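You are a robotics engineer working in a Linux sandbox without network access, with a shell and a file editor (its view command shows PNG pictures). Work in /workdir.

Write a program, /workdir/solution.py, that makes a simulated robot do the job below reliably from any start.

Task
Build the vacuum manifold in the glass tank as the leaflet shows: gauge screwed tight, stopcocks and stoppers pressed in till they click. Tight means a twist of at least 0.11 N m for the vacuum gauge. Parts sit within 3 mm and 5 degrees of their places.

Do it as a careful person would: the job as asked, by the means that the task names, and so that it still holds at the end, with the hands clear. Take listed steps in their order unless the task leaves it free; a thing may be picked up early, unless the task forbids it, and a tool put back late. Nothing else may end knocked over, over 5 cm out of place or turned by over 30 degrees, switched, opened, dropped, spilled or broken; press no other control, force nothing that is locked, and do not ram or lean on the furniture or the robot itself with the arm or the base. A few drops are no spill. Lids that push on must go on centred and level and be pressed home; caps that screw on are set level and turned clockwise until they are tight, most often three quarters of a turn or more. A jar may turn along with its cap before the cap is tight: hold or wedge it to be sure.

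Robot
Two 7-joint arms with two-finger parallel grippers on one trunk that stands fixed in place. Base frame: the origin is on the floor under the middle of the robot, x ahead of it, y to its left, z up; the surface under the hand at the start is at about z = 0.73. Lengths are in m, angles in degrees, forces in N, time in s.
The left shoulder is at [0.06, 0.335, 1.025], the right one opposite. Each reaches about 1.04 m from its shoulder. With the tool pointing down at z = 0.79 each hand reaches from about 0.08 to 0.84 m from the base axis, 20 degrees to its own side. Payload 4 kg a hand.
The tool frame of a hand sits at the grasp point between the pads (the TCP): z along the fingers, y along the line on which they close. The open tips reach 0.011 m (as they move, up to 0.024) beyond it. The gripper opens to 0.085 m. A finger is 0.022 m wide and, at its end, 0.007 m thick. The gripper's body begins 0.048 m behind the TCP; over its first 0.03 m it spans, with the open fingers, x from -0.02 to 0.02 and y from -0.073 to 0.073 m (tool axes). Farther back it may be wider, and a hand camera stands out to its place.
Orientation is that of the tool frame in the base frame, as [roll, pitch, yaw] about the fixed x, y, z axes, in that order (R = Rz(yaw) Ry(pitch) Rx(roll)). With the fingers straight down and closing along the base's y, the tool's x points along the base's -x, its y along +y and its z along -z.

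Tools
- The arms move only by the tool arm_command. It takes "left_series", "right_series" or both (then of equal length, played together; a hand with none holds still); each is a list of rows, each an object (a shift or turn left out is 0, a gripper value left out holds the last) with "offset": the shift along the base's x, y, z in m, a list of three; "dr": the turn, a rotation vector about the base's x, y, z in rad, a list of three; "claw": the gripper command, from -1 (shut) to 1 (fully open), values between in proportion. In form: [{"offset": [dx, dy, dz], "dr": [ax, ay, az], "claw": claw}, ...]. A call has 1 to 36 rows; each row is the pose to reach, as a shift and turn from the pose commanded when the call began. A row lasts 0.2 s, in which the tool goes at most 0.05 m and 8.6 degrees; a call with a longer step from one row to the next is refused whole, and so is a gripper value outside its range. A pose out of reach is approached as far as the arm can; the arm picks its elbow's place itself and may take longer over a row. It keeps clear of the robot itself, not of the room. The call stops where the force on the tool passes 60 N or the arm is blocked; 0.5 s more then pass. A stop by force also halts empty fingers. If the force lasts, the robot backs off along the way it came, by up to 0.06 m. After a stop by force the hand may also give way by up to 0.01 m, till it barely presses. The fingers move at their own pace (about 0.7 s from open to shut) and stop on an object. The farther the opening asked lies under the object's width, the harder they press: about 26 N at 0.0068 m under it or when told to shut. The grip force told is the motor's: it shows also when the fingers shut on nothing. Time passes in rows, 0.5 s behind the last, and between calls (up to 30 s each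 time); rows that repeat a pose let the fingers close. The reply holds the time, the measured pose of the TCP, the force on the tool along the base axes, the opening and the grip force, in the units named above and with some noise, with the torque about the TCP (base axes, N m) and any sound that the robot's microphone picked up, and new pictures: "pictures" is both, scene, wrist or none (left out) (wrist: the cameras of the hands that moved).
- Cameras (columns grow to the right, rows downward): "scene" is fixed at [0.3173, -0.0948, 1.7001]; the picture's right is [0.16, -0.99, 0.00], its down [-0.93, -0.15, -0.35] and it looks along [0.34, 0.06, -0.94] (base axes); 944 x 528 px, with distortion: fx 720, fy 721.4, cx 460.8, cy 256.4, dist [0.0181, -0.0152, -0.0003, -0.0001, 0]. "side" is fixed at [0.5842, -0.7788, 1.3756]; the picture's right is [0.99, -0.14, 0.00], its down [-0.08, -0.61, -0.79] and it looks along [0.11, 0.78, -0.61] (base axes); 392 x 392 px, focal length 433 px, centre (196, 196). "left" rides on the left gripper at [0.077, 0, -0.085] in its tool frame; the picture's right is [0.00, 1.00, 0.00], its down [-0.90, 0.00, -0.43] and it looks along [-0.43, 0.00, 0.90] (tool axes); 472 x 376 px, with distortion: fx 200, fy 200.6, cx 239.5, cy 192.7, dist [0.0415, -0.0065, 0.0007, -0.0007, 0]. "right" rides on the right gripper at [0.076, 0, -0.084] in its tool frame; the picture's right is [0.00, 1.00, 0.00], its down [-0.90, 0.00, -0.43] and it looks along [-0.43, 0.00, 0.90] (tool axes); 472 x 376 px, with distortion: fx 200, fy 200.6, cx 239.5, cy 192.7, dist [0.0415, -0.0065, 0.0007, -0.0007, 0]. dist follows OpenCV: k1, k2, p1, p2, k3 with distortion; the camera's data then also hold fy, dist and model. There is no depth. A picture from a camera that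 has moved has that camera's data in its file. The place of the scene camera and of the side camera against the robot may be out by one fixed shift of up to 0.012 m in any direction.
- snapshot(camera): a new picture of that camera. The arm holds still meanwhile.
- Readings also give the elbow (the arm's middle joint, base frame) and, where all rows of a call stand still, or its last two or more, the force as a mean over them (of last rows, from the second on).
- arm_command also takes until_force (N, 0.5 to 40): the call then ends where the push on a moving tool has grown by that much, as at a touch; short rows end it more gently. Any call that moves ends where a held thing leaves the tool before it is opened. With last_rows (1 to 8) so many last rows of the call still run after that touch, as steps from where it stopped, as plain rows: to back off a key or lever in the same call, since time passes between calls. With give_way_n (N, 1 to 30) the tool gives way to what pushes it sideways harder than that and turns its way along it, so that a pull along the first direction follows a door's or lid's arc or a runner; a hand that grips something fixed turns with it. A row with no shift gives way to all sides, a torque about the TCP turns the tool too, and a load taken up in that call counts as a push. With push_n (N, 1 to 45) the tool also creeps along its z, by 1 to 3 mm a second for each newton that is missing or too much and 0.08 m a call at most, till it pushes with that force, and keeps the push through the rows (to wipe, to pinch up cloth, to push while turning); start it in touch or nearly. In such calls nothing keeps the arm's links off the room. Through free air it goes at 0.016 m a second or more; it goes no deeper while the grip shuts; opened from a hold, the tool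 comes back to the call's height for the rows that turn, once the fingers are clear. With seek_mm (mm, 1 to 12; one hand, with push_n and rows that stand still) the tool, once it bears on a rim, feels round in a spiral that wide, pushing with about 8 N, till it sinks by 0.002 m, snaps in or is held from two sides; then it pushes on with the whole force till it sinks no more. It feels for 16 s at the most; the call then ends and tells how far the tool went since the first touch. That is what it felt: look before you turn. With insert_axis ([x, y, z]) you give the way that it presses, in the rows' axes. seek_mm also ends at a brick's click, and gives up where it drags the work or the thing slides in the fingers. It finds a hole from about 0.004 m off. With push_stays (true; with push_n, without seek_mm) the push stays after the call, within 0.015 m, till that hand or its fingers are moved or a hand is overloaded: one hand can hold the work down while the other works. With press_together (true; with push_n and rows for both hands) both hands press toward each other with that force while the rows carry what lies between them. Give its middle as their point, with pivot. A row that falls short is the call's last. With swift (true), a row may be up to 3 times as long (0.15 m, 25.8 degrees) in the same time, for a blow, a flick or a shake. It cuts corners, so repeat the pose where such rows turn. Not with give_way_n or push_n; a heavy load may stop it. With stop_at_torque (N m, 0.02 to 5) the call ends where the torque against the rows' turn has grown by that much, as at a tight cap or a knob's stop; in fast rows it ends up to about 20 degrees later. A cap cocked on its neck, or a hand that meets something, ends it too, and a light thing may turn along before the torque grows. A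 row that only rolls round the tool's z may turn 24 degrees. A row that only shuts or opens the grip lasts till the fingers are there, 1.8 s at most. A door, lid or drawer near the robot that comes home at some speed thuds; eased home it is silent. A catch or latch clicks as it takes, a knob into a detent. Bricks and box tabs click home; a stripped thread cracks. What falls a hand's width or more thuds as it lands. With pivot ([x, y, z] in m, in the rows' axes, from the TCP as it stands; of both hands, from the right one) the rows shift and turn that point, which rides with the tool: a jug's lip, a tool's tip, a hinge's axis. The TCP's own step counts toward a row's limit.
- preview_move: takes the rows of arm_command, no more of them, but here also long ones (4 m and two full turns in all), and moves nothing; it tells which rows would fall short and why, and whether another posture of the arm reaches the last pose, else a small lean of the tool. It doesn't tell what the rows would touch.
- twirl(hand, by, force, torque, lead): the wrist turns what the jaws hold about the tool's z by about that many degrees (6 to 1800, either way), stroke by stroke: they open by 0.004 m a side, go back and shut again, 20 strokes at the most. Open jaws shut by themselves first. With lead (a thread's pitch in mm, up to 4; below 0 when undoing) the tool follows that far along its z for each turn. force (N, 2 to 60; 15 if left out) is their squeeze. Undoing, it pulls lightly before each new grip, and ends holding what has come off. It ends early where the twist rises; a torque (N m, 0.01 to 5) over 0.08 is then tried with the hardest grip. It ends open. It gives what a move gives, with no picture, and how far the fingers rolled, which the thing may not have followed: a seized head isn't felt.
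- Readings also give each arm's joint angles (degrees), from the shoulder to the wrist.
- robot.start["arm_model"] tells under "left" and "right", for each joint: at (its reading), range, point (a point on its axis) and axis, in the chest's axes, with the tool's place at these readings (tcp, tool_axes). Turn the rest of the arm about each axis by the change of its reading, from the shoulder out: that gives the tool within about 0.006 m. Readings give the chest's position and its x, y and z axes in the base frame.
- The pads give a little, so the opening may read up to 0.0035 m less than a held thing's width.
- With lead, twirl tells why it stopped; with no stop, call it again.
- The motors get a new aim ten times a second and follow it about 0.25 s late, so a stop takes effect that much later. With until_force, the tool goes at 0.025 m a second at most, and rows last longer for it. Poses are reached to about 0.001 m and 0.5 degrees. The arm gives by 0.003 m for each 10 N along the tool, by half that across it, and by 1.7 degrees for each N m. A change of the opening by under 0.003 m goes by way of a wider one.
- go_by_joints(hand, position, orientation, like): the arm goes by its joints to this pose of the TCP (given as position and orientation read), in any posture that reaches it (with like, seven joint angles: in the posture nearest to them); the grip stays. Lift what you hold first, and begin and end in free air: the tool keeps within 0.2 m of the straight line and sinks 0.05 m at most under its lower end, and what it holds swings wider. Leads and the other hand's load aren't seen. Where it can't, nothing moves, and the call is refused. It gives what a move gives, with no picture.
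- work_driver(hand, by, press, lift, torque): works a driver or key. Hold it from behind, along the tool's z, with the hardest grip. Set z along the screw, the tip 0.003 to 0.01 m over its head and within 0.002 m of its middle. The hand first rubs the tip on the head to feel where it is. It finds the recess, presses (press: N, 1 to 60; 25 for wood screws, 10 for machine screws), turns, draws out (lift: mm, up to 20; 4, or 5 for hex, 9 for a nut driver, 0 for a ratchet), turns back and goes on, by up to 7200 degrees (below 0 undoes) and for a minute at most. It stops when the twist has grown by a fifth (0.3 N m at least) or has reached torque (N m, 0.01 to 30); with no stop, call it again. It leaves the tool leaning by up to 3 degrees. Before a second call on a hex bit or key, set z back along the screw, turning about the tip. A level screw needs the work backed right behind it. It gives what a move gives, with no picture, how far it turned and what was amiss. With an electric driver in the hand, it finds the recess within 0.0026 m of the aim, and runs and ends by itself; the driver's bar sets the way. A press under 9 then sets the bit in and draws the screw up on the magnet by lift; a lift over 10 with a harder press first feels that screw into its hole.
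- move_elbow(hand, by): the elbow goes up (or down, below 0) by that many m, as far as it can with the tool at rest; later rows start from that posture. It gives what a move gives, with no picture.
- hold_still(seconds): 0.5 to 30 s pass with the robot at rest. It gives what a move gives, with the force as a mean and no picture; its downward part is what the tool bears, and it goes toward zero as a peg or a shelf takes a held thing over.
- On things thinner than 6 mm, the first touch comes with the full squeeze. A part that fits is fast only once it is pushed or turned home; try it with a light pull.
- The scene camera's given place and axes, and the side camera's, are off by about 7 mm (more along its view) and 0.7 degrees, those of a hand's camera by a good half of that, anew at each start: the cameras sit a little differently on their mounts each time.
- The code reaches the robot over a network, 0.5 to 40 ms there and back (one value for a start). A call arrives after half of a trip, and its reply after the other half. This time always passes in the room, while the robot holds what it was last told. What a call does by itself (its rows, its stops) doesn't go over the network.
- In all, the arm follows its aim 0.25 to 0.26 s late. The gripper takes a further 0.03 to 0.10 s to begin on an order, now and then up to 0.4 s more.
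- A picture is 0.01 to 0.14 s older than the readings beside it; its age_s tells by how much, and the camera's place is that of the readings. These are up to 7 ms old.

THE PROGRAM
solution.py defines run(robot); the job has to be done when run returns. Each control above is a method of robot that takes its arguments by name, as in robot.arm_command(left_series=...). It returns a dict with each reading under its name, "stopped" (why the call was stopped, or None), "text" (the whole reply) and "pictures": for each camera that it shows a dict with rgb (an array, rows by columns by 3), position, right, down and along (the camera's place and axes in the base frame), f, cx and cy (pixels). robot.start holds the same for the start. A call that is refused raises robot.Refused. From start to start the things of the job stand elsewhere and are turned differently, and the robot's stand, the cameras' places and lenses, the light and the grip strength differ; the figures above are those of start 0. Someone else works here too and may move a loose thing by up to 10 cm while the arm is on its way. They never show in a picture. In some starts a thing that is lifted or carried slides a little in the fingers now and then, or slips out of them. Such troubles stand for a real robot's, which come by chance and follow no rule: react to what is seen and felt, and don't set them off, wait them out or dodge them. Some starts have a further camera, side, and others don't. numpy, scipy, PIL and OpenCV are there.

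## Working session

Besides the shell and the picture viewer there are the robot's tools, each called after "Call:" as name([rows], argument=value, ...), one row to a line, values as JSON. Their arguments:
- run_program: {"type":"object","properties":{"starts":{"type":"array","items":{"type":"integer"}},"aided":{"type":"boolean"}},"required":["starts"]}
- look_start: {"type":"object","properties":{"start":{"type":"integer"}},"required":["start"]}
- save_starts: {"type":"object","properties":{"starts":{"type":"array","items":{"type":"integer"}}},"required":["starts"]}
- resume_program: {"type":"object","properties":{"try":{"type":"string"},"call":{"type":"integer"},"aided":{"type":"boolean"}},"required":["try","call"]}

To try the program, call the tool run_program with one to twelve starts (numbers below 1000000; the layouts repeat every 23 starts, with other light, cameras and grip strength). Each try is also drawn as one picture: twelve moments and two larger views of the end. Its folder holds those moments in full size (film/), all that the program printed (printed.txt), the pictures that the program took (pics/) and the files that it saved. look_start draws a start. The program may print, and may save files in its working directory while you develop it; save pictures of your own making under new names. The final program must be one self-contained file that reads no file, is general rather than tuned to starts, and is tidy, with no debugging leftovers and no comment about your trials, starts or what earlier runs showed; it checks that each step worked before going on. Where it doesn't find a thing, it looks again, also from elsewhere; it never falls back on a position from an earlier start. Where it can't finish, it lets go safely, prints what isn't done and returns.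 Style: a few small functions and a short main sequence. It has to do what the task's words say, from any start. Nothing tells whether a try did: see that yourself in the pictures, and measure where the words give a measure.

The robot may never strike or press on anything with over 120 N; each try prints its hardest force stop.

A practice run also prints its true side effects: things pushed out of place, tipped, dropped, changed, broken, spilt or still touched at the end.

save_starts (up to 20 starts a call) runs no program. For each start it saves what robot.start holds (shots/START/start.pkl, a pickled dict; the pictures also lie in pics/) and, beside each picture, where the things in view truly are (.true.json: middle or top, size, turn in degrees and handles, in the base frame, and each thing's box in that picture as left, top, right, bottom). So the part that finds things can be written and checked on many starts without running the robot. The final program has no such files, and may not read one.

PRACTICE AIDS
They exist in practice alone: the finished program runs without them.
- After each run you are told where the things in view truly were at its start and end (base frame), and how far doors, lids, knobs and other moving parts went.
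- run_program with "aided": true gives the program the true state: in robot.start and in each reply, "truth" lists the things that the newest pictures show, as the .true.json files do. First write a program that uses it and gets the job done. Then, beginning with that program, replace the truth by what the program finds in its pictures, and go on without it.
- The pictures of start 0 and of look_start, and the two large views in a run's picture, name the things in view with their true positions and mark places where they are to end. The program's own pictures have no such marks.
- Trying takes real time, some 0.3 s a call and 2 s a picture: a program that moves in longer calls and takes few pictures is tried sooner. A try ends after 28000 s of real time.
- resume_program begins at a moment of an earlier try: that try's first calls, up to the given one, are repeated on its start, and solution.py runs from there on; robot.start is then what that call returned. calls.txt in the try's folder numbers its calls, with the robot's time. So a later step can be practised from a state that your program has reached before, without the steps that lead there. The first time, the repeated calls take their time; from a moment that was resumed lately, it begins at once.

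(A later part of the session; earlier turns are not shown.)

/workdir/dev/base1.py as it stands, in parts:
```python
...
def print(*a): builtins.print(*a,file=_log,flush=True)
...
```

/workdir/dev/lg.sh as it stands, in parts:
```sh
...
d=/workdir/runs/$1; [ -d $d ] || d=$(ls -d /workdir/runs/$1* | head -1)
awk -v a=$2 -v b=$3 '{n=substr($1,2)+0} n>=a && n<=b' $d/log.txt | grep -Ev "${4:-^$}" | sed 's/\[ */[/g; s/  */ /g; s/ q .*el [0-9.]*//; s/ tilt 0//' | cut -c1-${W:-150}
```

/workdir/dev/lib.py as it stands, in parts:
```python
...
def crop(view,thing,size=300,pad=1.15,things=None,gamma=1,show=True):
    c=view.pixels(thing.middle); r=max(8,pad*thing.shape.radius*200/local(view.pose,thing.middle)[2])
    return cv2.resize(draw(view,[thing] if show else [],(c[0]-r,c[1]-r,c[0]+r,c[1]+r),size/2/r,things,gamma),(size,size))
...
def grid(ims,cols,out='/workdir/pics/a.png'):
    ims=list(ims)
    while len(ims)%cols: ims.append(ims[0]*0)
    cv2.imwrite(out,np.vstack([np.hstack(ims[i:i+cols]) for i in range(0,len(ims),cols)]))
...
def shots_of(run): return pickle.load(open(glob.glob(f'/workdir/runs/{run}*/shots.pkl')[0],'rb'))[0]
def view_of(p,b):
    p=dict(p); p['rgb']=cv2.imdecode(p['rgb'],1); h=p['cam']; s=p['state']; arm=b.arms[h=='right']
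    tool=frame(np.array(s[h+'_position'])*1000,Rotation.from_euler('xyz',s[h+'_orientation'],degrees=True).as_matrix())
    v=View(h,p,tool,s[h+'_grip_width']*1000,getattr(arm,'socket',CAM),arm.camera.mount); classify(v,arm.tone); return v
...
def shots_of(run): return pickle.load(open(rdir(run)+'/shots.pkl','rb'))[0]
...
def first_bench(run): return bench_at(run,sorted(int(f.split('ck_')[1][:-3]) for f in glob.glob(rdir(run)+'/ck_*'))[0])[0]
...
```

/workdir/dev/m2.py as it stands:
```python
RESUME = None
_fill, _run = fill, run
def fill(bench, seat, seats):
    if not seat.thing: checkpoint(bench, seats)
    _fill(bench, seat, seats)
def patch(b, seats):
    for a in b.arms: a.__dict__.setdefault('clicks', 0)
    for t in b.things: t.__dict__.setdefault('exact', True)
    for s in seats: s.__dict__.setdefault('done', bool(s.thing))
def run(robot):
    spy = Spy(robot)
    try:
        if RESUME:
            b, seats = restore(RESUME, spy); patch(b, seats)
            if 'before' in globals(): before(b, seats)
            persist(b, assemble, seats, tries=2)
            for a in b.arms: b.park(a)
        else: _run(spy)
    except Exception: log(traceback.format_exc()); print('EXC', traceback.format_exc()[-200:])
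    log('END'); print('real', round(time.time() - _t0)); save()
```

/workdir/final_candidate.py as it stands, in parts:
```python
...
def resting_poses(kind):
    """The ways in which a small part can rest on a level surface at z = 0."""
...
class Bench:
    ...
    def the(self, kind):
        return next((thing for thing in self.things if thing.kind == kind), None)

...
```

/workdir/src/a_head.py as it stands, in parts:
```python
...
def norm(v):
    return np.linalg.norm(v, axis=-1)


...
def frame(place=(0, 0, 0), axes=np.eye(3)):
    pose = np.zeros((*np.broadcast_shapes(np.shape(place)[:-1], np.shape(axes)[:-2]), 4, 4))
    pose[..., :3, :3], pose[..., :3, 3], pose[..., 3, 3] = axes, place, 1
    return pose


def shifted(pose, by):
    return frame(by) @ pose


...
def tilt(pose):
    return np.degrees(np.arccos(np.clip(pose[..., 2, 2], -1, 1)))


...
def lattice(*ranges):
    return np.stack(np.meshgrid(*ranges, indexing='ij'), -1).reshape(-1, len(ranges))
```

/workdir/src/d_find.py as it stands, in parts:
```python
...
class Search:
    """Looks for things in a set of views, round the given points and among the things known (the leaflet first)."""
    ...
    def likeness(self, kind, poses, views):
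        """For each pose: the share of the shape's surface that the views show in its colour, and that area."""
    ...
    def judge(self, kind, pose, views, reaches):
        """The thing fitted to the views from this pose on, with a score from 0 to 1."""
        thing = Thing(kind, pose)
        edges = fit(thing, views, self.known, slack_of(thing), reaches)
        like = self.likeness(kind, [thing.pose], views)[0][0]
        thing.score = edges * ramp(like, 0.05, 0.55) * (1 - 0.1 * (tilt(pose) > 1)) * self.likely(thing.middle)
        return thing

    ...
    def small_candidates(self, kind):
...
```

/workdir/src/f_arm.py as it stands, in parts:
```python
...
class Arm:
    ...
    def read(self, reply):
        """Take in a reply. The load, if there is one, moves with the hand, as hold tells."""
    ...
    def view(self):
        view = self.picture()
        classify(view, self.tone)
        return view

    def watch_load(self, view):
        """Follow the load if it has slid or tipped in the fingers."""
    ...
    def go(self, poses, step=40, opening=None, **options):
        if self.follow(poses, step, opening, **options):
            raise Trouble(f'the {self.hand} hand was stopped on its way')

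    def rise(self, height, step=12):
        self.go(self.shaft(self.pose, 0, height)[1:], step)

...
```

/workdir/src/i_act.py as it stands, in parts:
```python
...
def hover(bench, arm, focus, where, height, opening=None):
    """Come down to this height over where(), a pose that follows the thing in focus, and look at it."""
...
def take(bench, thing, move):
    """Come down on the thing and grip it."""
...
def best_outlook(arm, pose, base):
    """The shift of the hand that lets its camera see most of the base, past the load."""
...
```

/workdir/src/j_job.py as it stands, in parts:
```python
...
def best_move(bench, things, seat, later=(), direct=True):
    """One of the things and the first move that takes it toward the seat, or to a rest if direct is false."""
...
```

View /workdir/pics/a.png

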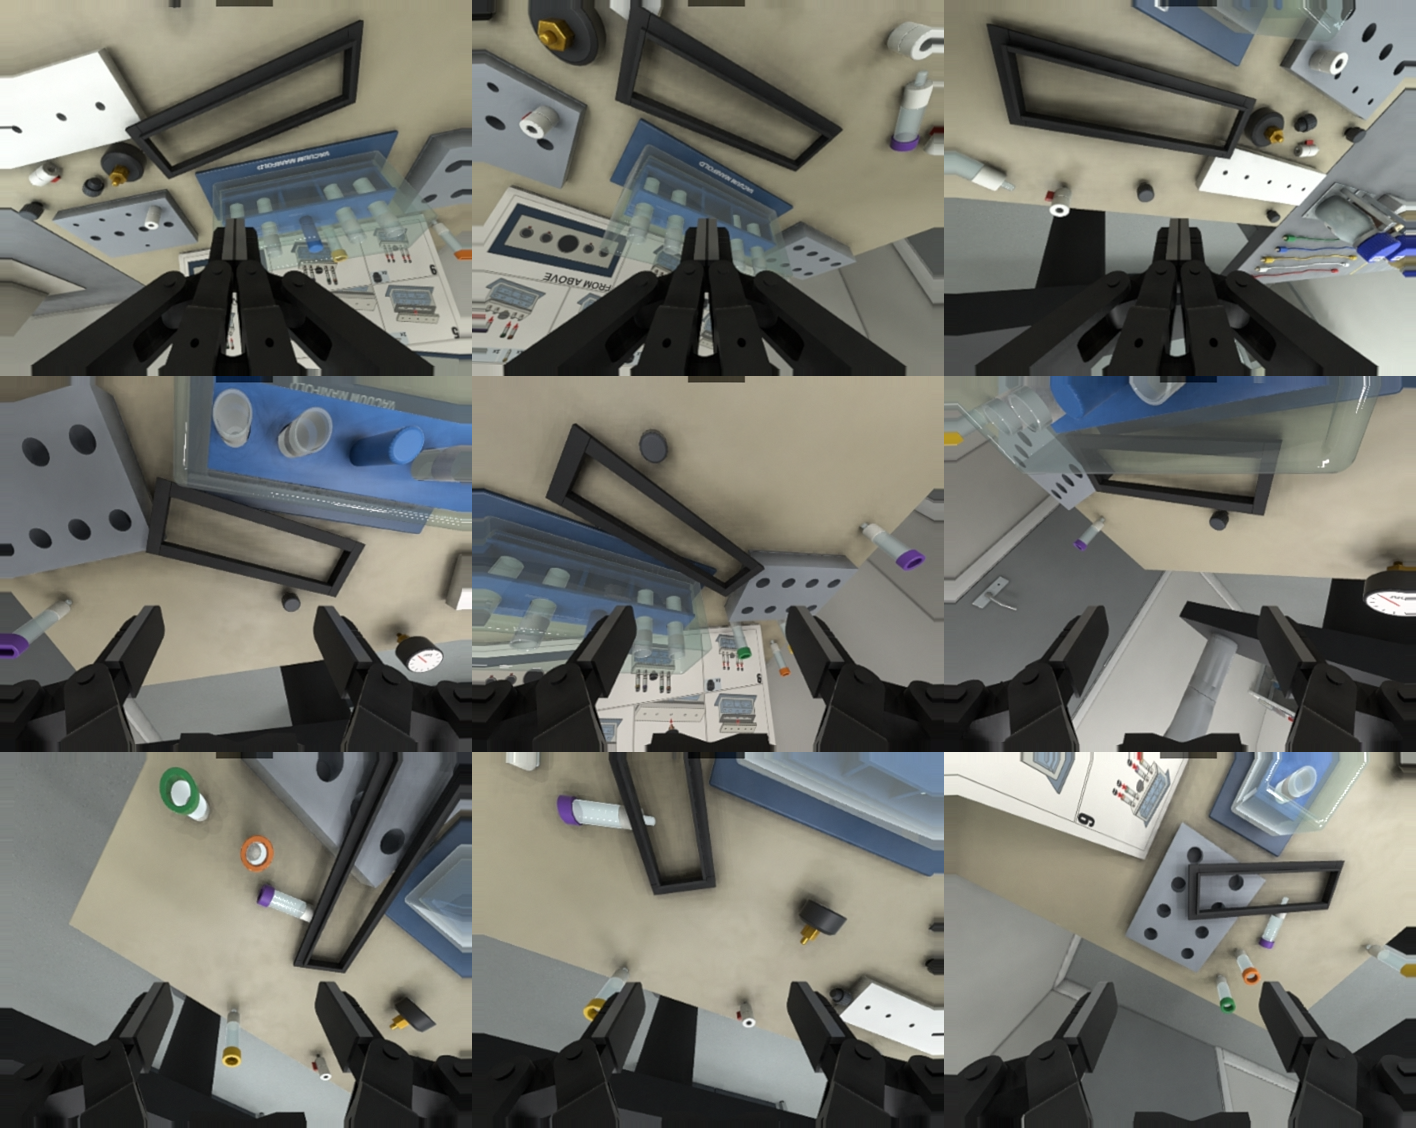

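```bash
cd /workdir; sed -n '/^SHAPES/,/^def fingertip/p' src/b_model.py; sed -n '/^def hidden/,$p' src/b_model.py
```

```text
SHAPES = {
    'tank': Shape([block(220, 96, 0, 4, 'navy'), *walls(190, 60, 7, 4, 96, 'glass')]),
    'rack': Shape([block(173, 42.4, 0, 46, 'blue'), rod(14, 46, 79.5, 'blue')], [(x, 0, 46, 16.7) for x in PORTS]),
    'gasket': Shape([*walls(190, 60, 10.5, 6, 11, 'dark'), *walls(175, 45, 3, 0, 6, 'dark')]),
    'cover': Shape([block(190, 60, 5, 18, 'white'), block(167, 37, 0, 5, 'white')],
                   [(x, 0, 18, 6) for x in (0, *PORTS)]),
    'tube stand': Shape([block(148.5, 112, 0, 27, 'grey')], [(x, y, 27, 17) for y in (-28, 28) for x in STAND_ROW]),
    'parts stand': Shape([block(148.5, 111, 0, 15, 'grey')],
                         [(x, y, 15, d) for y, d in ((-4.2, 12.6), (-39.2, 6)) for x in STAND_ROW] + [(0, 38, 15, 6)]),
    'tube': Shape([rod(12, 0, 4.5, 'bevel'), rod(16, 4.5, 75, 'tube')]),
    'gauge': Shape([rod(5.6, 0, 8, 'brass'), rod(13.2, 8, 20, 'brass'), rod(32, 20, 23.3, 'dark'),
                    rod(37.7, 23.3, 39.6, 'dark'), rod(33.8, 39.6, 40, 'white')]),
    'stopcock': Shape([rod(5.6, 0, 9, 'milky'), rod(14.5, 9, 33, 'milky'), block(3.5, 7, 11.8, 22.2, 'red', y=-9.2)],
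                      [(0, 0, 33, 6.6)]),
    'stopper': Shape([rod(10.4, 0, 1.3, 'bevel'), rod(11, 1.3, 8.2, 'dark'), rod(16, 7, 8.2, 'bevel'), rod(17.7, 8.2, 18.6, 'dark')]),
    **{colour: cartridge(colour) for colour in CARTRIDGES},
}


class Hull:
    """A shape that is only ever in the way: its solids and points on them."""
    small, holes = False, ()

    def __init__(self, solids, steps):
        self.solids = self.opaque = solids
        skin = np.array([point for s, step in zip(solids, steps) for point, _ in skin_of(s, step)])
        self.skin = np.unique(skin[np.min([distance_to(s, skin) for s in solids], 0) > -0.1].round(1), axis=0)
        self.middle = (self.skin.min(0) + self.skin.max(0)) / 2
        self.radius = norm(self.skin - self.middle).max()


def fingertip(opening):
def hidden(eye, points, things):
    """Which of the points the things hide from the eye."""
    rays, far = unit(points - eye), norm(points - eye)
    result = np.zeros(len(points), bool)
    for thing in things:
        near = norm(np.cross(rays, thing.middle - eye)) < thing.shape.radius
        if near.any():
            result[near] |= (thing.hits(eye, rays[near], thing.shape.opaque) < far[near] - 0.7).any(0)
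    return result


MARKS = {'gauge': [('white', Z * 40, 32), ('dark', Z * 30, 36), ('brass', Z * 11, 12)],
         'stopcock': [('milky', Z * 21, 14), ('red', [0, -10, 17], 7)],
         'stopper': [('dark', Z * 12, 18)], 'tube': [('tube', Z * 37, 18)],
         **{colour: [(colour, Z * 66, 16)] for colour in CARTRIDGES}}
TABLE = 730


def spins(kind, step=15):
    """The turns about its own axis at which a part looks different."""
    return frame(axes=turn(np.outer(range(0, 360 if kind == 'stopcock' else 1, step), Z)))


def set_down(kind, axes):
    return frame(Z * -(SHAPES[kind].skin @ axes[2]).min(), axes)


@functools.cache
def resting_poses(kind):
    """The ways in which a small part can rest on a level surface at z = 0."""
    poses = [set_down(kind, turn(X * lean) @ spin[:3, :3]) for lean in (0, 180) for spin in spins(kind)]
    rolls = (0, 70, 125, 180, 235, 290) if kind == 'stopcock' else (0,)
    for lean, roll, angle in itertools.product((65, 90) if kind == 'gauge' else (90,), rolls, range(0, 360, 15)):
        poses.append(set_down(kind, turn(Z * angle) @ turn(X * lean) @ turn(Z * roll)))
    return poses


def homes(stand, kind, play=10):
    """The poses, in the stand's frame, in which such a part can stand in its holes with at most this play."""
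    skin, poses = SHAPES[kind].skin, []
    for x, y, top, width in stand.shape.holes if stand.kind in STANDS else ():
        out = norm(skin[:, :2]) * 2
        stem = skin[out > width, 2].min(initial=top)
        if stem > 3 and width - out[skin[:, 2] < stem].max() < play:
            poses.append(frame((x, y, max(top - stem, STANDS[stand.kind]))))
    return poses


def family(kind):
    return 'cartridge' if kind in CARTRIDGES else kind


def support(point, things):
    """The height of the surface under a point."""
    falls = [t.hits(point + Z * 5, -Z[None], t.shape.opaque).min(initial=np.inf) for t in things
             if not t.shape.small and t.kind != 'leaflet']
    return max(TABLE, point[2] + 5 - min(falls, default=np.inf))


def overlap(a, b):
    """Whether a takes up room that b has, leaving aside b's holes."""
    if norm(a.middle - b.middle) > a.shape.radius + b.shape.radius:
        return False
    points = local(b.pose, apply(a.pose, a.shape.skin - a.shape.normals * 2))
    inside = np.min([distance_to(s, points) for s in b.shape.solids], 0) < 0
    for hole in b.shape.holes[:0 if b.shape.small else None]:
        inside &= norm(points[:, :2] - hole[:2]) > hole[3] / 2 + 1
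    return inside.mean() > 0.06


def motions(shifts=(), turns=()):
    """Rows of a shift and a turn: the ways in which a fit may move a thing, each as long as is usual for it."""
    return np.array([[*shift, 0, 0, 0] for shift in shifts] + [[0, 0, 0, *turning] for turning in turns], float)


def slack_of(thing):
    """The motions of a thing that rests where it is."""
    axis = thing.pose[:3, 2]
    spin = axis * 15 * (thing.kind == 'stopcock' or not thing.shape.small)
    if abs(axis[2]) > 0.99:
        return motions([X * 10, Y * 10], [spin])
    return motions([X * 10, Y * 10, Z], [Z * 20, np.cross(Z, axis) * 8, spin])
```

```bash
cd /workdir; sed -n '/^class Search/,$p' src/d_find.py; sed -n '/^def motions/,/^def refine/p' src/c_view.py
```

```text
class Search:
    """Looks for things in a set of views, round the given points and among the things known (the leaflet first)."""

    def __init__(self, views, points, known):
        self.views, self.known, self.region = views, known, KDTree(points[:, :2])
        xs, ys = (np.arange(low - 45, high + 45, CELL) for low, high in zip(points.min(0)[:2], points.max(0)))
        self.ground = lattice(xs, ys, [0]).reshape(len(xs), -1, 3)
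        self.backdrops, self.levels = {view: backdrop(view, known) for view in views}, {}

    def likely(self, points):
        """Parts are seldom beside the table."""
        return 1 - 0.2 * ramp(np.abs(local(self.known[0].table, points)[..., 0]), TABLE_HALF + 5, TABLE_HALF + 30)

    def votes(self, z):
        """For each cell at this height, the share of the views that show each class there."""
        if z not in self.levels:
            total = count = 0
            for view, (heights, classes) in self.backdrops.items():
                pixels = np.float32(view.pixels(self.ground + Z * z))
                seen = cv2.remap(np.float32(heights < z + 1), pixels, None, cv2.INTER_NEAREST)
                total, count = total + cv2.remap(classes, pixels, None, cv2.INTER_NEAREST) * seen[..., None], count + seen
            self.levels[z] = np.float16(total / 255 / np.maximum(count, min(2.5, len(self.views)))[..., None])
        return self.levels[z]

    def likeness(self, kind, poses, views):
        """For each pose: the share of the shape's surface that the views show in its colour, and that area."""
        shape, poses = SHAPES[kind], np.array(poses)
        points = np.einsum('mij,kj->mki', poses[:, :3, :3], shape.patches) + poses[:, None, :3, 3]
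        normals = np.einsum('mij,kj->mki', poses[:, :3, :3], shape.patch_normals)
        colours = np.array([CLASSES.index(c) for c in shape.patch_colours])
        weights = np.where(np.isin(shape.patch_colours, ('white', 'milky', 'grey', 'navy')), normals[..., 2] > 0.3, 1.0)
        weights *= np.where(shape.patch_colours == 'tube', 0.3, np.where(shape.patch_colours == 'red', 3, 1))
        good = area = 0
        for view in views:
            pixels = np.rint(np.clip(view.pixels(points), 0, np.array(view.valid.shape[::-1]) - 1)).astype(int)
            row, column = pixels[..., 1], pixels[..., 0]
            facing = shape.facing[np.argmax(local(poses, view.eye) @ DIRECTIONS.T, 1)] * weights
            heights, classes = self.backdrops[view]
            facing *= heights[row, column] < points[..., 2] + 1
            good, area = good + np.sum(facing * classes[row, column, colours], 1) / 255, area + facing.sum(1)
        return good / (area + 1), area

    def judge(self, kind, pose, views, reaches):
        """The thing fitted to the views from this pose on, with a score from 0 to 1."""
        thing = Thing(kind, pose)
        edges = fit(thing, views, self.known, slack_of(thing), reaches)
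        like = self.likeness(kind, [thing.pose], views)[0][0]
        thing.score = edges * ramp(like, 0.05, 0.55) * (1 - 0.1 * (tilt(pose) > 1)) * self.likely(thing.middle)
        return thing

    def large_candidates(self, kind):
        """Match the outline of the top face, at every turn, with the votes for its colour."""
        solid = SHAPES[kind].solids[0]
        top = solid.middle[2] + solid.half[2]
        votes = np.float32(self.votes(TABLE + top)[..., CLASSES.index(solid.colour)])
        span = np.arange(-44, 45) * CELL
        best, turns = np.full(votes.shape, -1.0), np.zeros(votes.shape)
        for angle in range(0, 180, 3):
            points = lattice(span, span, [top - 1]) @ turn(Z * angle)
            away = np.min([distance_to(s, points) for s in SHAPES[kind].opaque], 0).reshape(len(span), -1)
            inside, around = away < 0, (away > 1) & (away < 12)
            match = cv2.filter2D(votes, -1, np.float32(inside / inside.sum() - around / around.sum()),
                                 borderType=cv2.BORDER_CONSTANT)
            turns[match > best], best = angle, np.maximum(best, match)
        for cell in summits(best, 15, 0.2, 3):
            place = self.ground[cell] + Z * TABLE
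            views = nearest_views(self.views, place + Z * top, self.known, 8)
            for flip in (0, 180) if kind == 'parts stand' else (0,):
                if views:
                    yield self.judge(kind, frame(place, turn(Z * (turns[cell] + flip))), views, (8, 5, 3, 2, 1.5))

    def blobs(self, colour, width):
        heights = TABLE + np.arange(7, 140, 7)
        votes = np.float32([self.votes(z)[..., CLASSES.index(colour)] for z in heights])
        blur = np.array([0.5, width / CELL / 3.5, width / CELL / 3.5])
        contrast = ndimage.gaussian_filter(votes, blur) - 0.7 * ndimage.gaussian_filter(votes, blur * [1, 2.5, 2.5])
        cells = summits(contrast * self.likely(self.ground) ** 3, (5, 5, 5), 0.1, 60)
        return [self.ground[cell[1:]] + Z * heights[cell[0]] for cell in cells]

    def guesses(self, kind):
        """Poses in which the part rests with one of its marks on a blob of that colour, blob by blob."""
        resting = np.array(resting_poses(kind))
        for colour, mark, width in MARKS[kind]:
            options = []
            for blob in self.blobs(colour, width):
                floor = TABLE if kind == 'tube' else support(blob, self.known)
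                poses = shifted(resting, (blob - apply(resting, mark)) * [1, 1, 0] + Z * floor)
                options.append(poses[np.abs(apply(poses, mark)[:, 2] - blob[2]) < 14 + width / 4])
            yield from [poses for poses in options if len(poses)][:20]

    def small_candidates(self, kind):
        groups = [(stand.pose @ pose[None], 4 * (kind != 'tube')) for stand in self.known for pose in homes(stand, kind)
                  if self.region.query((stand.pose @ pose)[:2, 3])[0] < 45]
        for poses, doubt in groups + [(poses, 6) for poses in self.guesses(kind)]:
            views = nearest_views(self.views, apply(poses[0], SHAPES[kind].middle * 1.5), self.known, 6)
            order = self.ranked(kind, poses, views) if views else poses[:0]
            for pose in [*order[tilt(order) < 1][:1], *order[tilt(order) > 1][:4]]:
                pose = self.ranked(kind, shifted(pose, lattice(*[spread(-doubt, doubt, 2)] * 2, [0])), views)[0]
                pose = self.ranked(kind, pose @ spins(kind), views)[0]
                if self.likeness(kind, [pose], views)[0][0] > 0.3:
                    thing = self.judge(kind, pose, views, (3, 2, 1.5))
                    yield thing
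                    if thing.score > 0.8:
                        break
                    if thing.score > 0.3 and tilt(pose) > 1 and kind in ('stopcock', 'stopper'):
                        reverse = turned(thing.pose, Z * 180, apply(thing.pose, MARKS[kind][0][1]))
                        yield self.judge(kind, self.ranked(kind, reverse @ spins(kind), views)[0], views, (3, 2, 1.5))

    def ranked(self, kind, poses, views):
        share, area = self.likeness(kind, poses, views)
        return poses[np.argsort((0.4 - share) * area)]

    def find(self, wanted):
        """The best of the candidates for the wanted kinds (a list with repeats) that leave room for each other."""
        wanted, found = list(wanted), []
        candidates = [thing for kind in dict.fromkeys(wanted)
                      for thing in (self.small_candidates if SHAPES[kind].small else self.large_candidates)(kind)]
        for thing in sorted(candidates, key=lambda t: -t.score - 0.15 * (t.kind in CARTRIDGES)):
            if thing.score > 0.4 and thing.kind in wanted and not any(overlap(thing, t) for t in self.known + found):
                wanted.remove(thing.kind)
                follow_lever(thing, nearest_views(self.views, thing.middle, self.known, 4), self.known, slack_of(thing))
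                found.append(thing)
        return found


def faces_back(tank, views):
    """Whether the white lettering, which marks the tank's front, is on the side of +y rather than of -y."""
    def lettering(side):
        strips = [apply(tank.pose, lattice(spread(-half, half, 2), side * spread(35, 43, 1), [4])) for half in (38, 100)]
        middle, whole = (np.array([tones(sample(v.smooth, v.pixels(strip)))[:, 0] for v in views]) for strip in strips)
        return np.median(middle.mean(1) - np.median(whole, 1))

    views = [view for view in views if view.sees(view.pixels(tank.skin)).mean() > 0.8] or views
    return lettering(1) > lettering(-1)


def summits(values, size, least, count):
    cells = np.argwhere((values == ndimage.maximum_filter(values, size)) & (values > least))
    return sorted(map(tuple, cells), key=lambda cell: -values[cell])[:count]


def lever_match(stopcock, view, things, angles):
    """For each of these turns of a stopcock, by how many pixels the red outweighs the rest where its lever would be."""
    middle = apply(stopcock.pose, Z * 17)
    far = local(view.pose, middle)[2]
    span = np.arange(-16, 17, 0.6) * view.lens[0, 0] / far
    pixels = view.pixels(middle) + lattice(span, span)
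    rays = view.rays(pixels)
    red = sample(view.classes, pixels)[:, CLASSES.index('red')] / 255
    worth = (red - 0.35) * view.shows(view.eye + rays * (norm(middle - view.eye) - 12), things) * (span[1] - span[0]) ** 2
    hits = [Thing('stopcock', stopcock.pose @ spin).hits(view.eye, rays, stopcock.shape.solids)
            for spin in frame(axes=turn(np.outer(angles, Z)))]
    return np.array([worth @ (lever < np.min(body, 0)) for *body, lever in hits])


def follow_lever(thing, views, things, slack, pads=None):
    """Turn a stopcock about its axis to where the views show its lever, and note whether they do so clearly."""
    if thing.kind == 'stopcock':
        angles = np.arange(-72, 73, 4)
        match = sum(lever_match(thing, view, things, angles) for view in views) - np.abs(angles) / 20
        best = angles[np.argmax(match)]
        thing.exact = match.max() > max(match[np.abs(angles - best) > 15].max(), 0) + 8
        if thing.exact:
            thing.pose = thing.pose @ frame(axes=turn(Z * best))
            thing.score = max(thing.score, fit(thing, views, things, slack, (2, 1.5, 1.5), pads))
```

```bash
cd /workdir; cat dev/res.sh dev/build.sh; ls runs/041_start55 runs/040_start15 runs/041_start42 runs/041_start53 | grep "ck_\|:" | tr '\n' ' '
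cat > dev/x_deep.py <<'E'
def before(b, seats):
    seat = next(s for s in seats if s.kind == 'gasket')
    thing, move = best_move(b, [b.the('gasket')], seat)
    move = move._replace(grasp=move.grasp @ frame(Z * 5))
    take(b, thing, move); arm = move.arm
    arm.rise(20)
    def tool(): return seat.goal @ move.spin @ inv(arm.hold)
    aside = best_outlook(arm, shifted(tool(), Z * 36), seat.footing)
    hover(b, arm, seat.footing, lambda: shifted(tool(), aside), 36)
    for i in range(2):
        arm.go([shifted(arm.pose, -X * 60)]); arm.go([shifted(arm.pose, X * 60)]); arm.watch_load(arm.view())
    raise Exception('done')
E
```

```text
#!/bin/bash
# res.sh RUN CALL: build for resuming
d=/workdir/runs/$1; [ -d $d ] || d=$(ls -d /workdir/runs/$1* | head -1)
cd /workdir; bash dev/build.sh ${3:-m2}; sed -i "s#^RESUME = None#RESUME = '$d/ck_$2.gz'#" solution.py; grep "^RESUME" solution.py
#!/bin/bash
cd /workdir; cat src/[a-y]_*.py dev/debug.py dev/$1.py > solution.py; python3 -m py_compile solution.py && wc -l solution.py
runs/040_start15: ck_117.gz ck_137.gz ck_156.gz ck_175.gz ck_201.gz ck_222.gz ck_239.gz ck_262.gz ck_329.gz ck_349.gz ck_369.gz ck_392.gz ck_429.gz ck_453.gz ck_484.gz ck_507.gz ck_527.gz ck_551.gz ck_570.gz ck_590.gz ck_79.gz ck_98.gz runs/041_start42: ck_183.gz ck_205.gz ck_224.gz ck_248.gz ck_268.gz ck_289.gz ck_338.gz ck_489.gz ck_605.gz ck_725.gz ck_840.gz runs/041_start53: ck_206.gz ck_224.gz ck_246.gz ck_269.gz ck_291.gz ck_310.gz ck_324.gz ck_353.gz ck_379.gz ck_496.gz runs/041_start55: ck_126.gz ck_152.gz ck_173.gz ck_326.gz ck_465.gz ck_57.gz ck_575.gz ck_699.gz ck_81.gz ck_99.gz 
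```

```bash
cd /workdir; cat dev/m2.py dev/x_deep.py > dev/m_deep.py; bash dev/res.sh 041_start55 173 m_deep
```

```text
2112 solution.py
RESUME = '/workdir/runs/041_start55/ck_173.gz'
```

Call:
resume_program(try="runs/041_start55", call=173, aided=true)

```text
start 55: the program ran to its end; ended at 293 s after 20 calls; force stops 0; side effects: vm gasket is still touched; picture: runs/042_start55/film.png
truly, at the start (base frame, m): manifold tank middle [0.662, 0.028, 0.778], turned 70.0 degrees; collecting rack middle [0.486, 0.251, 0.77], turned -81.0 degrees; tank gasket middle [0.532, 0.043, 0.735], turned -90.0 degrees; manifold cover middle [0.52, -0.195, 0.739], turned -90.0 degrees; collecting tube middle [0.652, 0.306, 0.771], turned -90.0 degrees; orange cartridge middle [0.866, 0.324, 0.765], turned 76.0 degrees; collecting tube middle [0.652, 0.27, 0.771], turned -90.0 degrees; green cartridge middle [0.759, 0.199, 0.765], turned 73.0 degrees; collecting tube middle [0.652, 0.234, 0.771], turned -90.0 degrees; purple cartridge middle [0.577, 0.314, 0.765], turned -161.0 degrees; collecting tube middle [0.652, 0.198, 0.771], turned -90.0 degrees; yellow cartridge middle [0.758, 0.285, 0.765], turned -47.0 degrees; vacuum gauge middle [0.448, -0.059, 0.75], turned 85.0 degrees; stopcock middle [0.592, -0.126, 0.746], turned 52.0 degrees; cartridge stopper middle [0.533, 0.07, 0.739], turned 159.0 degrees; stopcock middle [0.46, -0.159, 0.746], turned -49.0 degrees
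truly, at the end (base frame, m): manifold tank middle [0.662, 0.028, 0.778], turned 70.0 degrees; collecting rack middle [0.662, 0.027, 0.782], turned -111.0 degrees; tank gasket middle [0.634, 0.079, 0.856], turned -110.0 degrees; manifold cover middle [0.52, -0.195, 0.739], turned -90.0 degrees; collecting tube middle [0.675, 0.064, 0.783], turned -35.0 degrees; orange cartridge middle [0.866, 0.324, 0.765], turned 76.0 degrees; collecting tube middle [0.647, -0.01, 0.784], turned -21.0 degrees; green cartridge middle [0.759, 0.199, 0.765], turned 73.0 degrees; collecting tube middle [0.687, 0.096, 0.783], turned -110.0 degrees; purple cartridge middle [0.577, 0.314, 0.765], turned -161.0 degrees; collecting tube middle [0.636, -0.04, 0.783], turned -83.0 degrees; yellow cartridge middle [0.758, 0.285, 0.765], turned -47.0 degrees; vacuum gauge middle [0.448, -0.059, 0.75], turned 85.0 degrees; stopcock middle [0.592, -0.126, 0.746], turned 52.0 degrees; cartridge stopper middle [0.533, 0.07, 0.739], turned 159.0 degrees; stopcock middle [0.46, -0.159, 0.746], turned -49.0 degrees
EXC  line 2095, in run
    if 'before' in globals(): before(b, seats)
                              ~~~~~~^^^^^^^^^^
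  File "solution.py", line 2112, in before
    raise Exception('done')
Exception: done

real 137
```

```bash
cd /workdir; sed 's/\[ */[/g; s/  */ /g' runs/042_start55/log.txt | cut -c1-200 | head -32; grep -h "hold gasket\|hold cover" runs/0[34]*/log.txt | sed 's/\[ */[/g; s/  */ /g' | awk '{k=$4; s=$5; if (s<0.6) print}' | cut -c1-200 | head -20; grep -h "TAKEN" runs/0[34]*/log.txt | sed 's/\[ */[/g; s/  */ /g' | cut -c1-150
```

```text
[174 0] MOVE gasket [532.1 42.6 735.5] 0 left 3.0 lean 0 open 82 82 to seat
[175 273] l arm 8 p [532.3 42.7 860.9] w 82.7 F [-0.5, -0.9, -0.5] Mz -0.02
[176 273] snap 0 left
[176 273] seen * gasket 0.75 was 0.87 [0.3 0.3 0. ] -0.0 T[-0.5 0.1 -0.5] tilt 0 dyaw 0.1
[177 278] l arm 6 until_force=7 p [533.3 43. 769.1] w 82.7 F [0.6, 0.0, -0.5] Mz 0.0
[178 278] snap 1 left
[178 278] seen * gasket 0.8 was 0.87 [-0.1 -0.5 0. ] 0.0 T[-0.3 0.7 -0.5] tilt 0 dyaw 0.0
[179 280] l arm 3 p [531.7 41.5 755.9] w 82.7 F [0.5, -0.3, 0.3] Mz -0.01
[180 280] l arm 2 p [533. 42.8 756.1] w 82.7 F [-0.1, -0.5, 0.1] Mz 0.0
[181 282] l arm 3 until_force=4 p [531.4 42.1 751.2] w 82.7 F [-0.3, 0.1, 0.0] Mz -0.01
[182 282] l arm 2 p [532.9 42.1 750.1] w 82.7 F [0.1, 1.2, -1.1] Mz -0.02
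[183 283] l arm 2 p [531.9 42.7 750.4] w 82.7 F [-0.2, 0.6, -0.4] Mz 0.02
[184 285] l arm 1 p [531.9 42.6 750.8] w 59.7 F [-0.3, 0.1, 0.0] Mz -0.03
[185 286] l arm 3 p [532.4 42.7 770.1] w 59.7 F [-0.3, -0.1, -0.6] Mz -0.02
[186 288] l arm 6 p [631.9 79.3 875.4] w 59.7 F [-0.4, 0.5, -0.3] Mz 0.02
[187 288] snap 2 left
[187 288] hold gasket 0.27 slid 0.69 5.7 TAKEN change [-0.6 -0.1 5.6] [0. -0. -0.] was T[0.2 1. -6.1] tilt 0 dyaw 0.4 is T[-0. 0.4 -0.5] tilt 0 dyaw 0.4
[187 288] seen * tank 0.96 was 0.9 [0.5 0.1 0. ] 0.1 T[-0.4 0.6 0. ] tilt 0 dyaw 0.5
[188 290] l arm 3 p [572.2 80.1 875.2] w 59.7 F [0.3, -0.7, 0.0] Mz 0.0
[189 291] l arm 3 p [631.9 79.7 877. ] w 59.7 F [0.2, 1.1, -0.1] Mz 0.03
[190 291] snap 3 left
[190 291] hold gasket 0.74 change [-0. -0. 0.1] [0. -0.3 0. ] was T[0. 0. -1.1] tilt 0 dyaw 0.4 is T[-0. 0. -1.] tilt 0 dyaw 0.4
[191 292] l arm 3 p [572.1 79.1 876.6] w 59.7 F [0.0, 0.8, -0.4] Mz -0.02
[192 293] l arm 3 p [633.8 78.7 877.5] w 59.7 F [-0.7, 0.3, -0.7] Mz 0.0
[193 293] snap 4 left
[193 293] hold gasket 0.75 change [0. -0. 0.1] [-0. 0. 0.] was T[0. 0. -0.5] tilt 0 dyaw 0.4 is T[0. 0. -0.4] tilt 0 dyaw 0.4
[193 293] Traceback (most recent call last):
 File "solution.py", line 2095, in run
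 if 'before' in globals(): before(b, seats)
 ~~~~~~^^^^^^^^^^
 File "solution.py", line 2112, in before
 raise Exception('done')
[365 597] hold gasket 0.35 slid 0.71 11.7 TAKEN change [-1.6 -0.1 4.4] [-0. -4.3 -0.1] was T[-0. 1.3 -4.2] tilt 5 dyaw 0.0 is T[0. 0.1 0.3] tilt 5 dyaw -0.1
[187 288] hold gasket 0.27 slid 0.69 5.7 TAKEN change [-0.6 -0.1 5.6] [0. -0. -0.] was T[0.2 1. -6.1] tilt 0 dyaw 0.4 is T[-0. 0.4 -0.5] tilt 0 dyaw 0.4
[109 228] hold rack 0.14 slid 0.67 6.2 TAKEN change [-1.8 -0.1 5.6] [0. -0.9 0.2] was T[-0.5 -0.1 -4.4] tilt 0 dyaw -0.8 is T[0.6 -0.3 1.2] tilt 0 dya
[552 895] hold stopper 0.23 slid 0.61 3.8 TAKEN change [-2.8 0. 1.4] [0. -10.2 -0. ] was T? is T?
[599 954] hold stopper 0.31 slid 0.62 3.2 TAKEN change [-2.5 0. 0.8] [-0. -10.1 0. ] was T[0.1 0.8 -0.1] tilt 1 is T[0. -0.1 0.8] tilt 1
[646 1020] hold stopper 0.29 slid 0.57 5.3 TAKEN change [-4.4 -0. 0.9] [-0. -17.1 0. ] was T? is T?
[770 1150] hold stopper 0.43 slid 0.71 1.7 TAKEN change [-1.5 -0. 0.2] [-0. -5.1 0. ] was T? is T?
[864 1274] hold stopper 0.5 slid 0.72 1.7 TAKEN change [-1.6 0. -0.3] [0. -5.1 -0. ] was T? is T?
[919 1345] hold stopper 0.43 slid 0.75 1.6 TAKEN change [-1.5 -0. -0.2] [0. -5.1 -0. ] was T? is T?
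[978 1424] hold stopper 0.44 slid 0.74 2.0 TAKEN change [-1.9 0. -0.2] [0. -5.1 0. ] was T? is T?
[653 990] hold stopper 0.42 slid 0.67 1.7 TAKEN change [-1.4 0. 0.4] [-0. -5.1 -0. ] was T[-0.5 0.2 0.5] tilt 0 is T[-0. -0. 0.9] tilt 0
[726 1077] hold stopper 0.38 slid 0.7 1.7 TAKEN change [-1.5 -0. -0.5] [0. -5.2 0. ] was T? is T?
[77 146] hold stopper 0.4 slid 0.63 4.5 TAKEN change [-3.3 -0. -1.9] [0. -16.8 0. ] was T? is T?
[594 885] hold stopper 0.39 slid 0.6 3.1 TAKEN change [-2.7 0. 0.4] [-0. -10.1 0. ] was T? is T?
[679 988] hold stopper 0.33 slid 0.54 2.4 TAKEN change [-2.1 -0. 0.2] [-0. -10.1 0. ] was T? is T?
[703 1029] hold stopper 0.34 slid 0.66 1.7 TAKEN change [-0.4 -0. -1.7] [-0. -0.1 -0. ] was T? is T?
[185 314] hold tube 0.39 slid 0.66 1.4 TAKEN change [-0.2 -0. -1.4] [-0. -0.1 0. ] was T[-0.7 -0.4 1.1] tilt 0 is T[-0.6 -0.4 -0.3] tilt 0
[699 1156] hold stopper 0.16 slid 0.65 3.5 TAKEN change [-2.4 0. -1.9] [0. -5.1 0. ] was T? is T?
[579 951] hold stopcock 0.09 slid 0.56 11.6 TAKEN change [-4. -0. 10.3] [-2.4 10.1 1.4] was T[-2.1 1.4 0. ] tilt 0 dyaw -9.4 is T[-4.9 2.8 9.6] tilt 0
[84 160] hold stopper 0.21 slid 0.63 5.7 TAKEN change [-4.8 0. -0.5] [-0. -16.8 0. ] was T[-0. -0.8 -1.6] tilt 0 is T[-1.3 -2.2 0.4] tilt 0
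[293 522] hold stopcock 0.15 slid 0.75 2.7 TAKEN change [-0.1 0. -2.7] [0. -0.3 -0.6] was T? is T?
[541 876] hold stopper 0.09 slid 0.78 2.5 TAKEN change [0.1 -0. 2.4] [0. -0.1 0. ] was T? is T?
[236 428] hold tube 0.29 slid 0.57 1.3 TAKEN change [0.5 0. 1.2] [0. 0.3 0. ] was T[0.3 0.1 0.6] tilt 0 is T[0.3 -0.1 1.8] tilt 0
[365 597] hold gasket 0.35 slid 0.71 11.7 TAKEN change [-1.6 -0.1 4.4] [-0. -4.3 -0.1] was T[-0. 1.3 -4.2] tilt 5 dyaw 0.0 is T[0. 0.1 0.3] tilt 5 dya
[187 288] hold gasket 0.27 slid 0.69 5.7 TAKEN change [-0.6 -0.1 5.6] [0. -0. -0.] was T[0.2 1. -6.1] tilt 0 dyaw 0.4 is T[-0. 0.4 -0.5] tilt 0 dyaw 0
```

```bash
cd /workdir/dev; awk -F'[][ ]' '$2>=57 && $2<=66 || $2>=191 && $2<=212 || $2>=529 && $2<=546 || $2>=750 && $2<=802' ../runs/041_start67/log.txt | grep -v "found [^s]\|found stopc\|dab" | sed 's/\[ */[/g; s/  */ /g; s/ q .*el [0-9.]*//; s/stopped in row.*changed.*/STOP/' | grep -v "until_force=2.5\|arm 2 p" | cut -c1-170
```

```text
[57 87] snap 20 left
[57 87] found stopper [570. 170.4 739.3] 0 0.9 None T?
[57 87] found stopper [436.4 -22. 739.3] 0 0.8 None T?
[57 87] found stopper [504. 131.1 739.3] 0 0.8 None T[0. -0.1 -0.3] tilt 0
[57 87] found stopper [553.1 -129.9 738.3] 96 0.46 None T?
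[57 87] mounts [-1.8 -2.6 -5.1 -0. 0.3 -0. ] [3.4 -1.1 0.8 0. -0.3 -0.3]
[59 123] l arm 31 p [558.9 -135.2 845.8] w 84.8 F [-0.5, 0.0, 0.4] Mz 0.0
[60 123] snap 21 left
[62 124] l arm 5 p [539.1 -166.2 840.2] w 84.8 F [-0.7, 0.5, 0.5] Mz 0.01
[63 124] snap 22 left
[65 129] l arm 17 p [503.3 -116.3 861.6] w 84.8 F [0.6, 0.7, 0.0] Mz 0.02
[66 129] snap 23 left
[66 129] found stopper [552.3 -130.5 739.3] 0 0.42 [6.8 -5.9 -9.2] T?
[66 129] CHECKPOINT 66
[191 346] MOVE stopper [552.3 -130.5 739.3] 0 left 17.0 lean 35 open 28.8 39.8 to (None, array([539.6, 345.5, 730. ]), 0)
[192 353] l arm 14 p [549.6 -129.7 843.5] w 28.9 F [-0.4, -0.2, 0.1] Mz -0.01
[193 353] snap 44 left
[193 353] seen * stopper 0.61 was 0.42 [-2. -1.9 0. ] 0.0 T?
[194 356] l arm 4 until_force=7 p [543.5 -132.3 788.6] w 28.9 F [-0.3, 0.5, 0.5] Mz -0.02
[195 356] snap 45 left
[195 356] seen * stopper nan was 0.42 [0. 0. 0.] 0.0 T?
[196 358] l arm 3 p [544.3 -133.7 777.5] w 28.9 F [-1.2, 0.6, -0.2] Mz 0.0
[198 360] l arm 4 until_force=4 p [544.9 -131.8 766.2] w 28.9 F [0.5, 0.5, 0.2] Mz 0.02
[201 364] l arm 1 p [544.3 -132.5 766.6] w 12.0 F [-0.3, 0.6, 0.4] Mz 0.01
[202 365] l arm 3 p [543.6 -133.3 786.7] w 12.0 F [0.7, 0.3, -0.2] Mz -0.01
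[203 372] l arm 32 p [545.6 348.7 864.8] w 12.0 F [0.7, 0.1, 0.4] Mz 0.01
[204 372] snap 46 left
[204 372] hold stopper 0.31 slid 0.47 2.0 change [-0.2 -0. -0.1] [0. -0.1 0. ] was T? is T?
[205 376] l arm 5 until_force=7 p [544.6 348.6 796. ] w 12.0 F [0.6, -0.4, 0.2] Mz 0.02
[206 376] snap 47 left
[206 376] hold stopper 0.47 slid 0.48 6.2 change [-0.2 -0. -0.1] [0. -0.1 0. ] was T? is T?
[207 377] l arm 3 until_force=7 p [544.6 348.8 772. ] w 12.0 F [0.4, 0.8, -0.6] Mz -0.01
[207 377] aim stopper [539.6 345.5 730. ] 0
[211 382] left 0.1 off [-0.3 0.4] 0
[212 383] l arm 1 p [544.6 348.9 766.5] w 39.3 F [-0.9, 0.2, 0.2] Mz 0.04
[529 906] MOVE stopper [539.3 345.8 739.3] 0 left 2.2 lean 0 open 39.8 39.8 to seat
[530 911] l arm 18 p [539.4 347.2 848.3] w 39.6 F [-0.8, 0.3, 0.1] Mz -0.01
[531 911] snap 100 left
[531 911] seen * stopper 0.88 was 0.42 [-3.1 -1.5 0. ] 0.0 T?
[532 915] l arm 5 until_force=7 p [533.9 344. 787.2] w 39.6 F [0.5, 0.2, 0.1] Mz 0.0
[533 915] snap 101 left
[533 915] seen * stopper 0.76 was 0.42 [0.7 0.1 0. ] 0.0 T?
[534 916] l arm 3 p [537.1 344.8 774.4] w 39.6 F [-0.1, -0.2, 0.2] Mz 0.02
[535 917] l arm 4 until_force=4 p [538.8 343.9 763.7] w 39.6 F [-0.2, -0.4, 0.3] Mz 0.02
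[537 920] l arm 1 p [536.7 344.8 764.1] w 17.5 F [0.5, 0.5, 0.4] Mz -0.01
[538 921] l arm 3 p [538.2 344.3 783.2] w 17.5 F [0.8, -0.7, 0.9] Mz -0.01
[539 924] l arm 16 p [648.3 78.2 991.5] w 17.5 F [0.7, 0.3, 0.0] Mz -0.02
[540 924] snap 102 left
[540 924] hold stopper 0.55 change [0.2 -0. 0.1] [0. 0. 0.] was T? is T?
[540 924] seen * purple 0.83 was 0.8 [0.2 -0.2 0. ] 0.0 T[-0.7 0.1 0.1] tilt 0
[541 926] l arm 3 until_force=7 p [651.7 78.2 968.9] w 17.5 F [0.1, 0.5, -0.2] Mz 0.02
[541 926] aim stopper [651.7 77.9 921. ] 4
[542 927] l arm 2 until_force=7 p [652.7 78.2 965.7] w 17.5 F [1.3, 0.0, -1.2] Mz 0.01
[754 1202] left 6.7 off [-0.1 1.4] 4
[755 1203] l arm 4 p [652.4 79.9 972.7] w 17.5 F [-0.3, 0.0, 1.2] Mz -0.05
[755 1203] TROUBLE the stopper did not go in
[756 1206] l arm 14 p [534.8 343.7 862.1] w 17.5 F [-0.2, -1.2, 0.5] Mz 0.0
[757 1206] snap 117 left
[757 1206] hold stopper 0.8 change [-0. -0. 0.] [0. -0.3 0. ] was T? is T?
[758 1210] l arm 5 until_force=7 p [537.2 345.1 793.2] w 17.5 F [-0.8, 0.7, 0.1] Mz 0.0
[759 1210] snap 118 left
[759 1210] hold stopper 0.79 change [-0. -0. 0.] [0. -0.3 0. ] was T? is T?
[760 1212] l arm 3 until_force=7 p [536.7 343.1 770.9] w 17.5 F [-0.3, -0.7, -0.5] Mz 0.0
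[760 1212] aim stopper [536.9 344.4 730. ] 4
[763 1215] left -0.3 off [0.2 -0.2] 4
[764 1216] l arm 1 p [536.3 343.6 764.2] w 40.0 F [-0.1, 0.6, 0.2] Mz 0.01
[765 1218] l arm 5 p [535.8 344. 809.1] w 40.0 F [-0.1, -0.1, -0.5] Mz -0.01
[765 1218] TROUBLE the stopper did not go in
[767 1220] l arm 6 p [508.2 342.1 876.1] w 40.0 F [0.3, -0.9, 0.2] Mz -0.03
[768 1220] snap 119 left
[770 1223] l arm 13 p [494.6 398. 860.4] w 40.0 F [-0.7, -0.2, -1.4] Mz 0.0
[771 1223] snap 120 left
[773 1228] l arm 21 p [524.2 385.5 874.4] w 40.0 F [0.5, 0.0, -0.2] Mz 0.01
[774 1228] snap 121 left
[776 1232] l arm 18 p [533.6 333.7 866.3] w 40.0 F [0.5, 0.4, 0.2] Mz -0.01
[777 1232] snap 122 left
[777 1232] found stopper [534.6 339.8 738.5] 75 0.46 [-0.8 -13.2 6. ] T?
[779 1237] l arm 11 p [532.7 303.4 859.4] w 40.0 F [-0.2, 0.6, -0.2] Mz 0.0
[780 1237] snap 123 left
[782 1239] l arm 7 p [541.5 334.2 857.8] w 40.0 F [0.1, -0.2, 0.1] Mz 0.02
[783 1239] snap 124 left
[785 1242] l arm 10 p [541.7 382.4 852.1] w 40.0 F [0.5, -1.1, 0.7] Mz 0.01
[786 1242] snap 125 left
[786 1242] found stopper [530.4 340.1 739.3] 0 0.47 [-5.9 9.1 -6. ] T?
[786 1242] CHECKPOINT 786
[787 1242] MOVE stopper [530.4 340.1 739.3] 0 left 2.2 lean 0 open 39.8 39.8 to seat
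[788 1245] l arm 6 p [530.1 339.1 849.6] w 40.0 F [0.0, 0.2, -0.2] Mz 0.01
[789 1245] snap 126 left
[789 1245] seen * stopper 0.85 was 0.47 [1.4 -0.2 0. ] 0.0 T?
[790 1248] l arm 5 until_force=7 p [532.3 340. 787.3] w 40.0 F [0.5, -0.5, 0.2] Mz -0.04
[791 1248] snap 127 left
[791 1248] seen * stopper 0.73 was 0.47 [-0.6 -0.4 0. ] 0.0 T?
[792 1250] l arm 3 p [530.9 340. 773.7] w 40.0 F [0.4, -0.5, 0.0] Mz 0.0
[793 1251] l arm 4 until_force=4 p [531.1 341.5 762.8] w 40.0 F [-0.7, -0.5, 0.1] Mz 0.0
[797 1255] l arm 1 p [531.2 339.8 765.7] w 15.7 F [-0.6, -0.5, 3.8] Mz 0.02
[798 1256] l arm 3 p [531. 339.8 783.7] w 11.8 F [0.3, -1.0, -0.2] Mz 0.0
[798 1256] TROUBLE the stopper slipped out of the fingers
[800 1258] l arm 8 p [533.8 367.3 875.2] w 11.8 F [0.4, -0.7, 1.2] Mz 0.04
[801 1258] snap 128 left
```

```bash
cd /workdir; cat > dev/t83.py <<'E'
exec(open('/workdir/dev/lib.py').read())
S=shots_of('041_start67'); b=first_bench('041_start67'); ims=[]
for ids,at in (((21,22,23),(552.3,-130.5)),((119,120,121,122),(534,342)),((123,124,125),(534,342))):
    V=[view_of(S[i],b) for i in ids]; at=np.array([*at,739])
    known=[t for t in b.things if norm(t.middle-at)>15 and (ids[0]<50 or t.kind in('leaflet','tank','tube stand','parts stand'))]
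    s=Search(V,at+lattice([-9,9],[-9,9],[0]),known)
    print([(t.middle,round(tilt(t.pose)),round(t.score,2)) for t in s.small_candidates('stopper') if norm(t.middle-at)<25])
    for p in resting_poses('stopper')[:2]:
        best=max((s.judge('stopper',shifted(p,[*(at[:2]+d),730]),V,(3,2,1.5)) for d in lattice([-4,0,4],[-4,0,4])),key=lambda t:t.score)
        print('  ',round(tilt(p)),best.middle,round(best.score,2),s.likeness('stopper',[best.pose],V))
    ims+=[crop(v,best,220,1.5,gamma=0.6) for v in V]+[crop(v,best,220,1.5,gamma=0.6,show=False) for v in V]
grid(ims,7)
E
python3 dev/t83.py
```

```text
[(array([ 551.85, -131.27,  739.3 ]), 0, np.float64(0.4)), (array([ 554.65, -134.87,  738.93]), 82, np.float64(0.33)), (array([ 557.11, -130.16,  739.  ]), 82, np.float64(0.35)), (array([ 551.43, -134.36,  739.5 ]), 81, np.float64(0.33)), (array([ 554.11, -130.39,  739.42]), 81, np.float64(0.28)), (array([ 553.58, -135.09,  739.16]), 85, np.float64(0.35)), (array([ 556.96, -130.25,  738.89]), 84, np.float64(0.35)), (array([ 553.89, -134.31,  738.29]), 93, np.float64(0.26))]
   0 [ 555.69 -134.93  739.3 ] 0.53 (array([0.85]), array([205.19]))
   180 [ 557.26 -133.24  739.3 ] 0.58 (array([0.89]), array([148.73]))
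[(array([535.11, 342.2 , 739.3 ]), 0, np.float64(0.45)), (array([536.33, 343.17, 738.94]), 88, np.float64(0.41)), (array([531.6 , 341.09, 739.08]), 78, np.float64(0.41)), (array([532.49, 340.41, 738.67]), 83, np.float64(0.4)), (array([535.35, 345.31, 737.87]), 81, np.float64(0.43)), (array([535.74, 346.12, 737.92]), 87, np.float64(0.44)), (array([533.09, 340.79, 738.28]), 87, np.float64(0.4)), (array([533.26, 340.06, 738.57]), 79, np.float64(0.42)), (array([534.89, 345.01, 737.53]), 70, np.float64(0.4))]
   0 [534.36 346.42 739.3 ] 0.53 (array([0.72]), array([272.66]))
   180 [533.46 341.88 739.3 ] 0.61 (array([0.9]), array([207.26]))
[(array([533.58, 340.21, 739.3 ]), 0, np.float64(0.37)), (array([535.11, 344.45, 738.21]), 84, np.float64(0.41)), (array([532.62, 340.01, 737.64]), 87, np.float64(0.32)), (array([534.55, 344.44, 738.32]), 84, np.float64(0.41)), (array([532.62, 339.43, 737.94]), 88, np.float64(0.33)), (array([535.22, 344.01, 738.56]), 83, np.float64(0.43)), (array([531.11, 339.62, 738.74]), 87, np.float64(0.31)), (array([535.8 , 343.56, 738.44]), 83, np.float64(0.43)), (array([531.8 , 341.3 , 737.98]), 82, np.float64(0.32))]
   0 [530.43 340.13 739.3 ] 0.49 (array([0.78]), array([208.86]))
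   180 [534.24 342.52 739.3 ] 0.6 (array([0.92]), array([167.18]))
```

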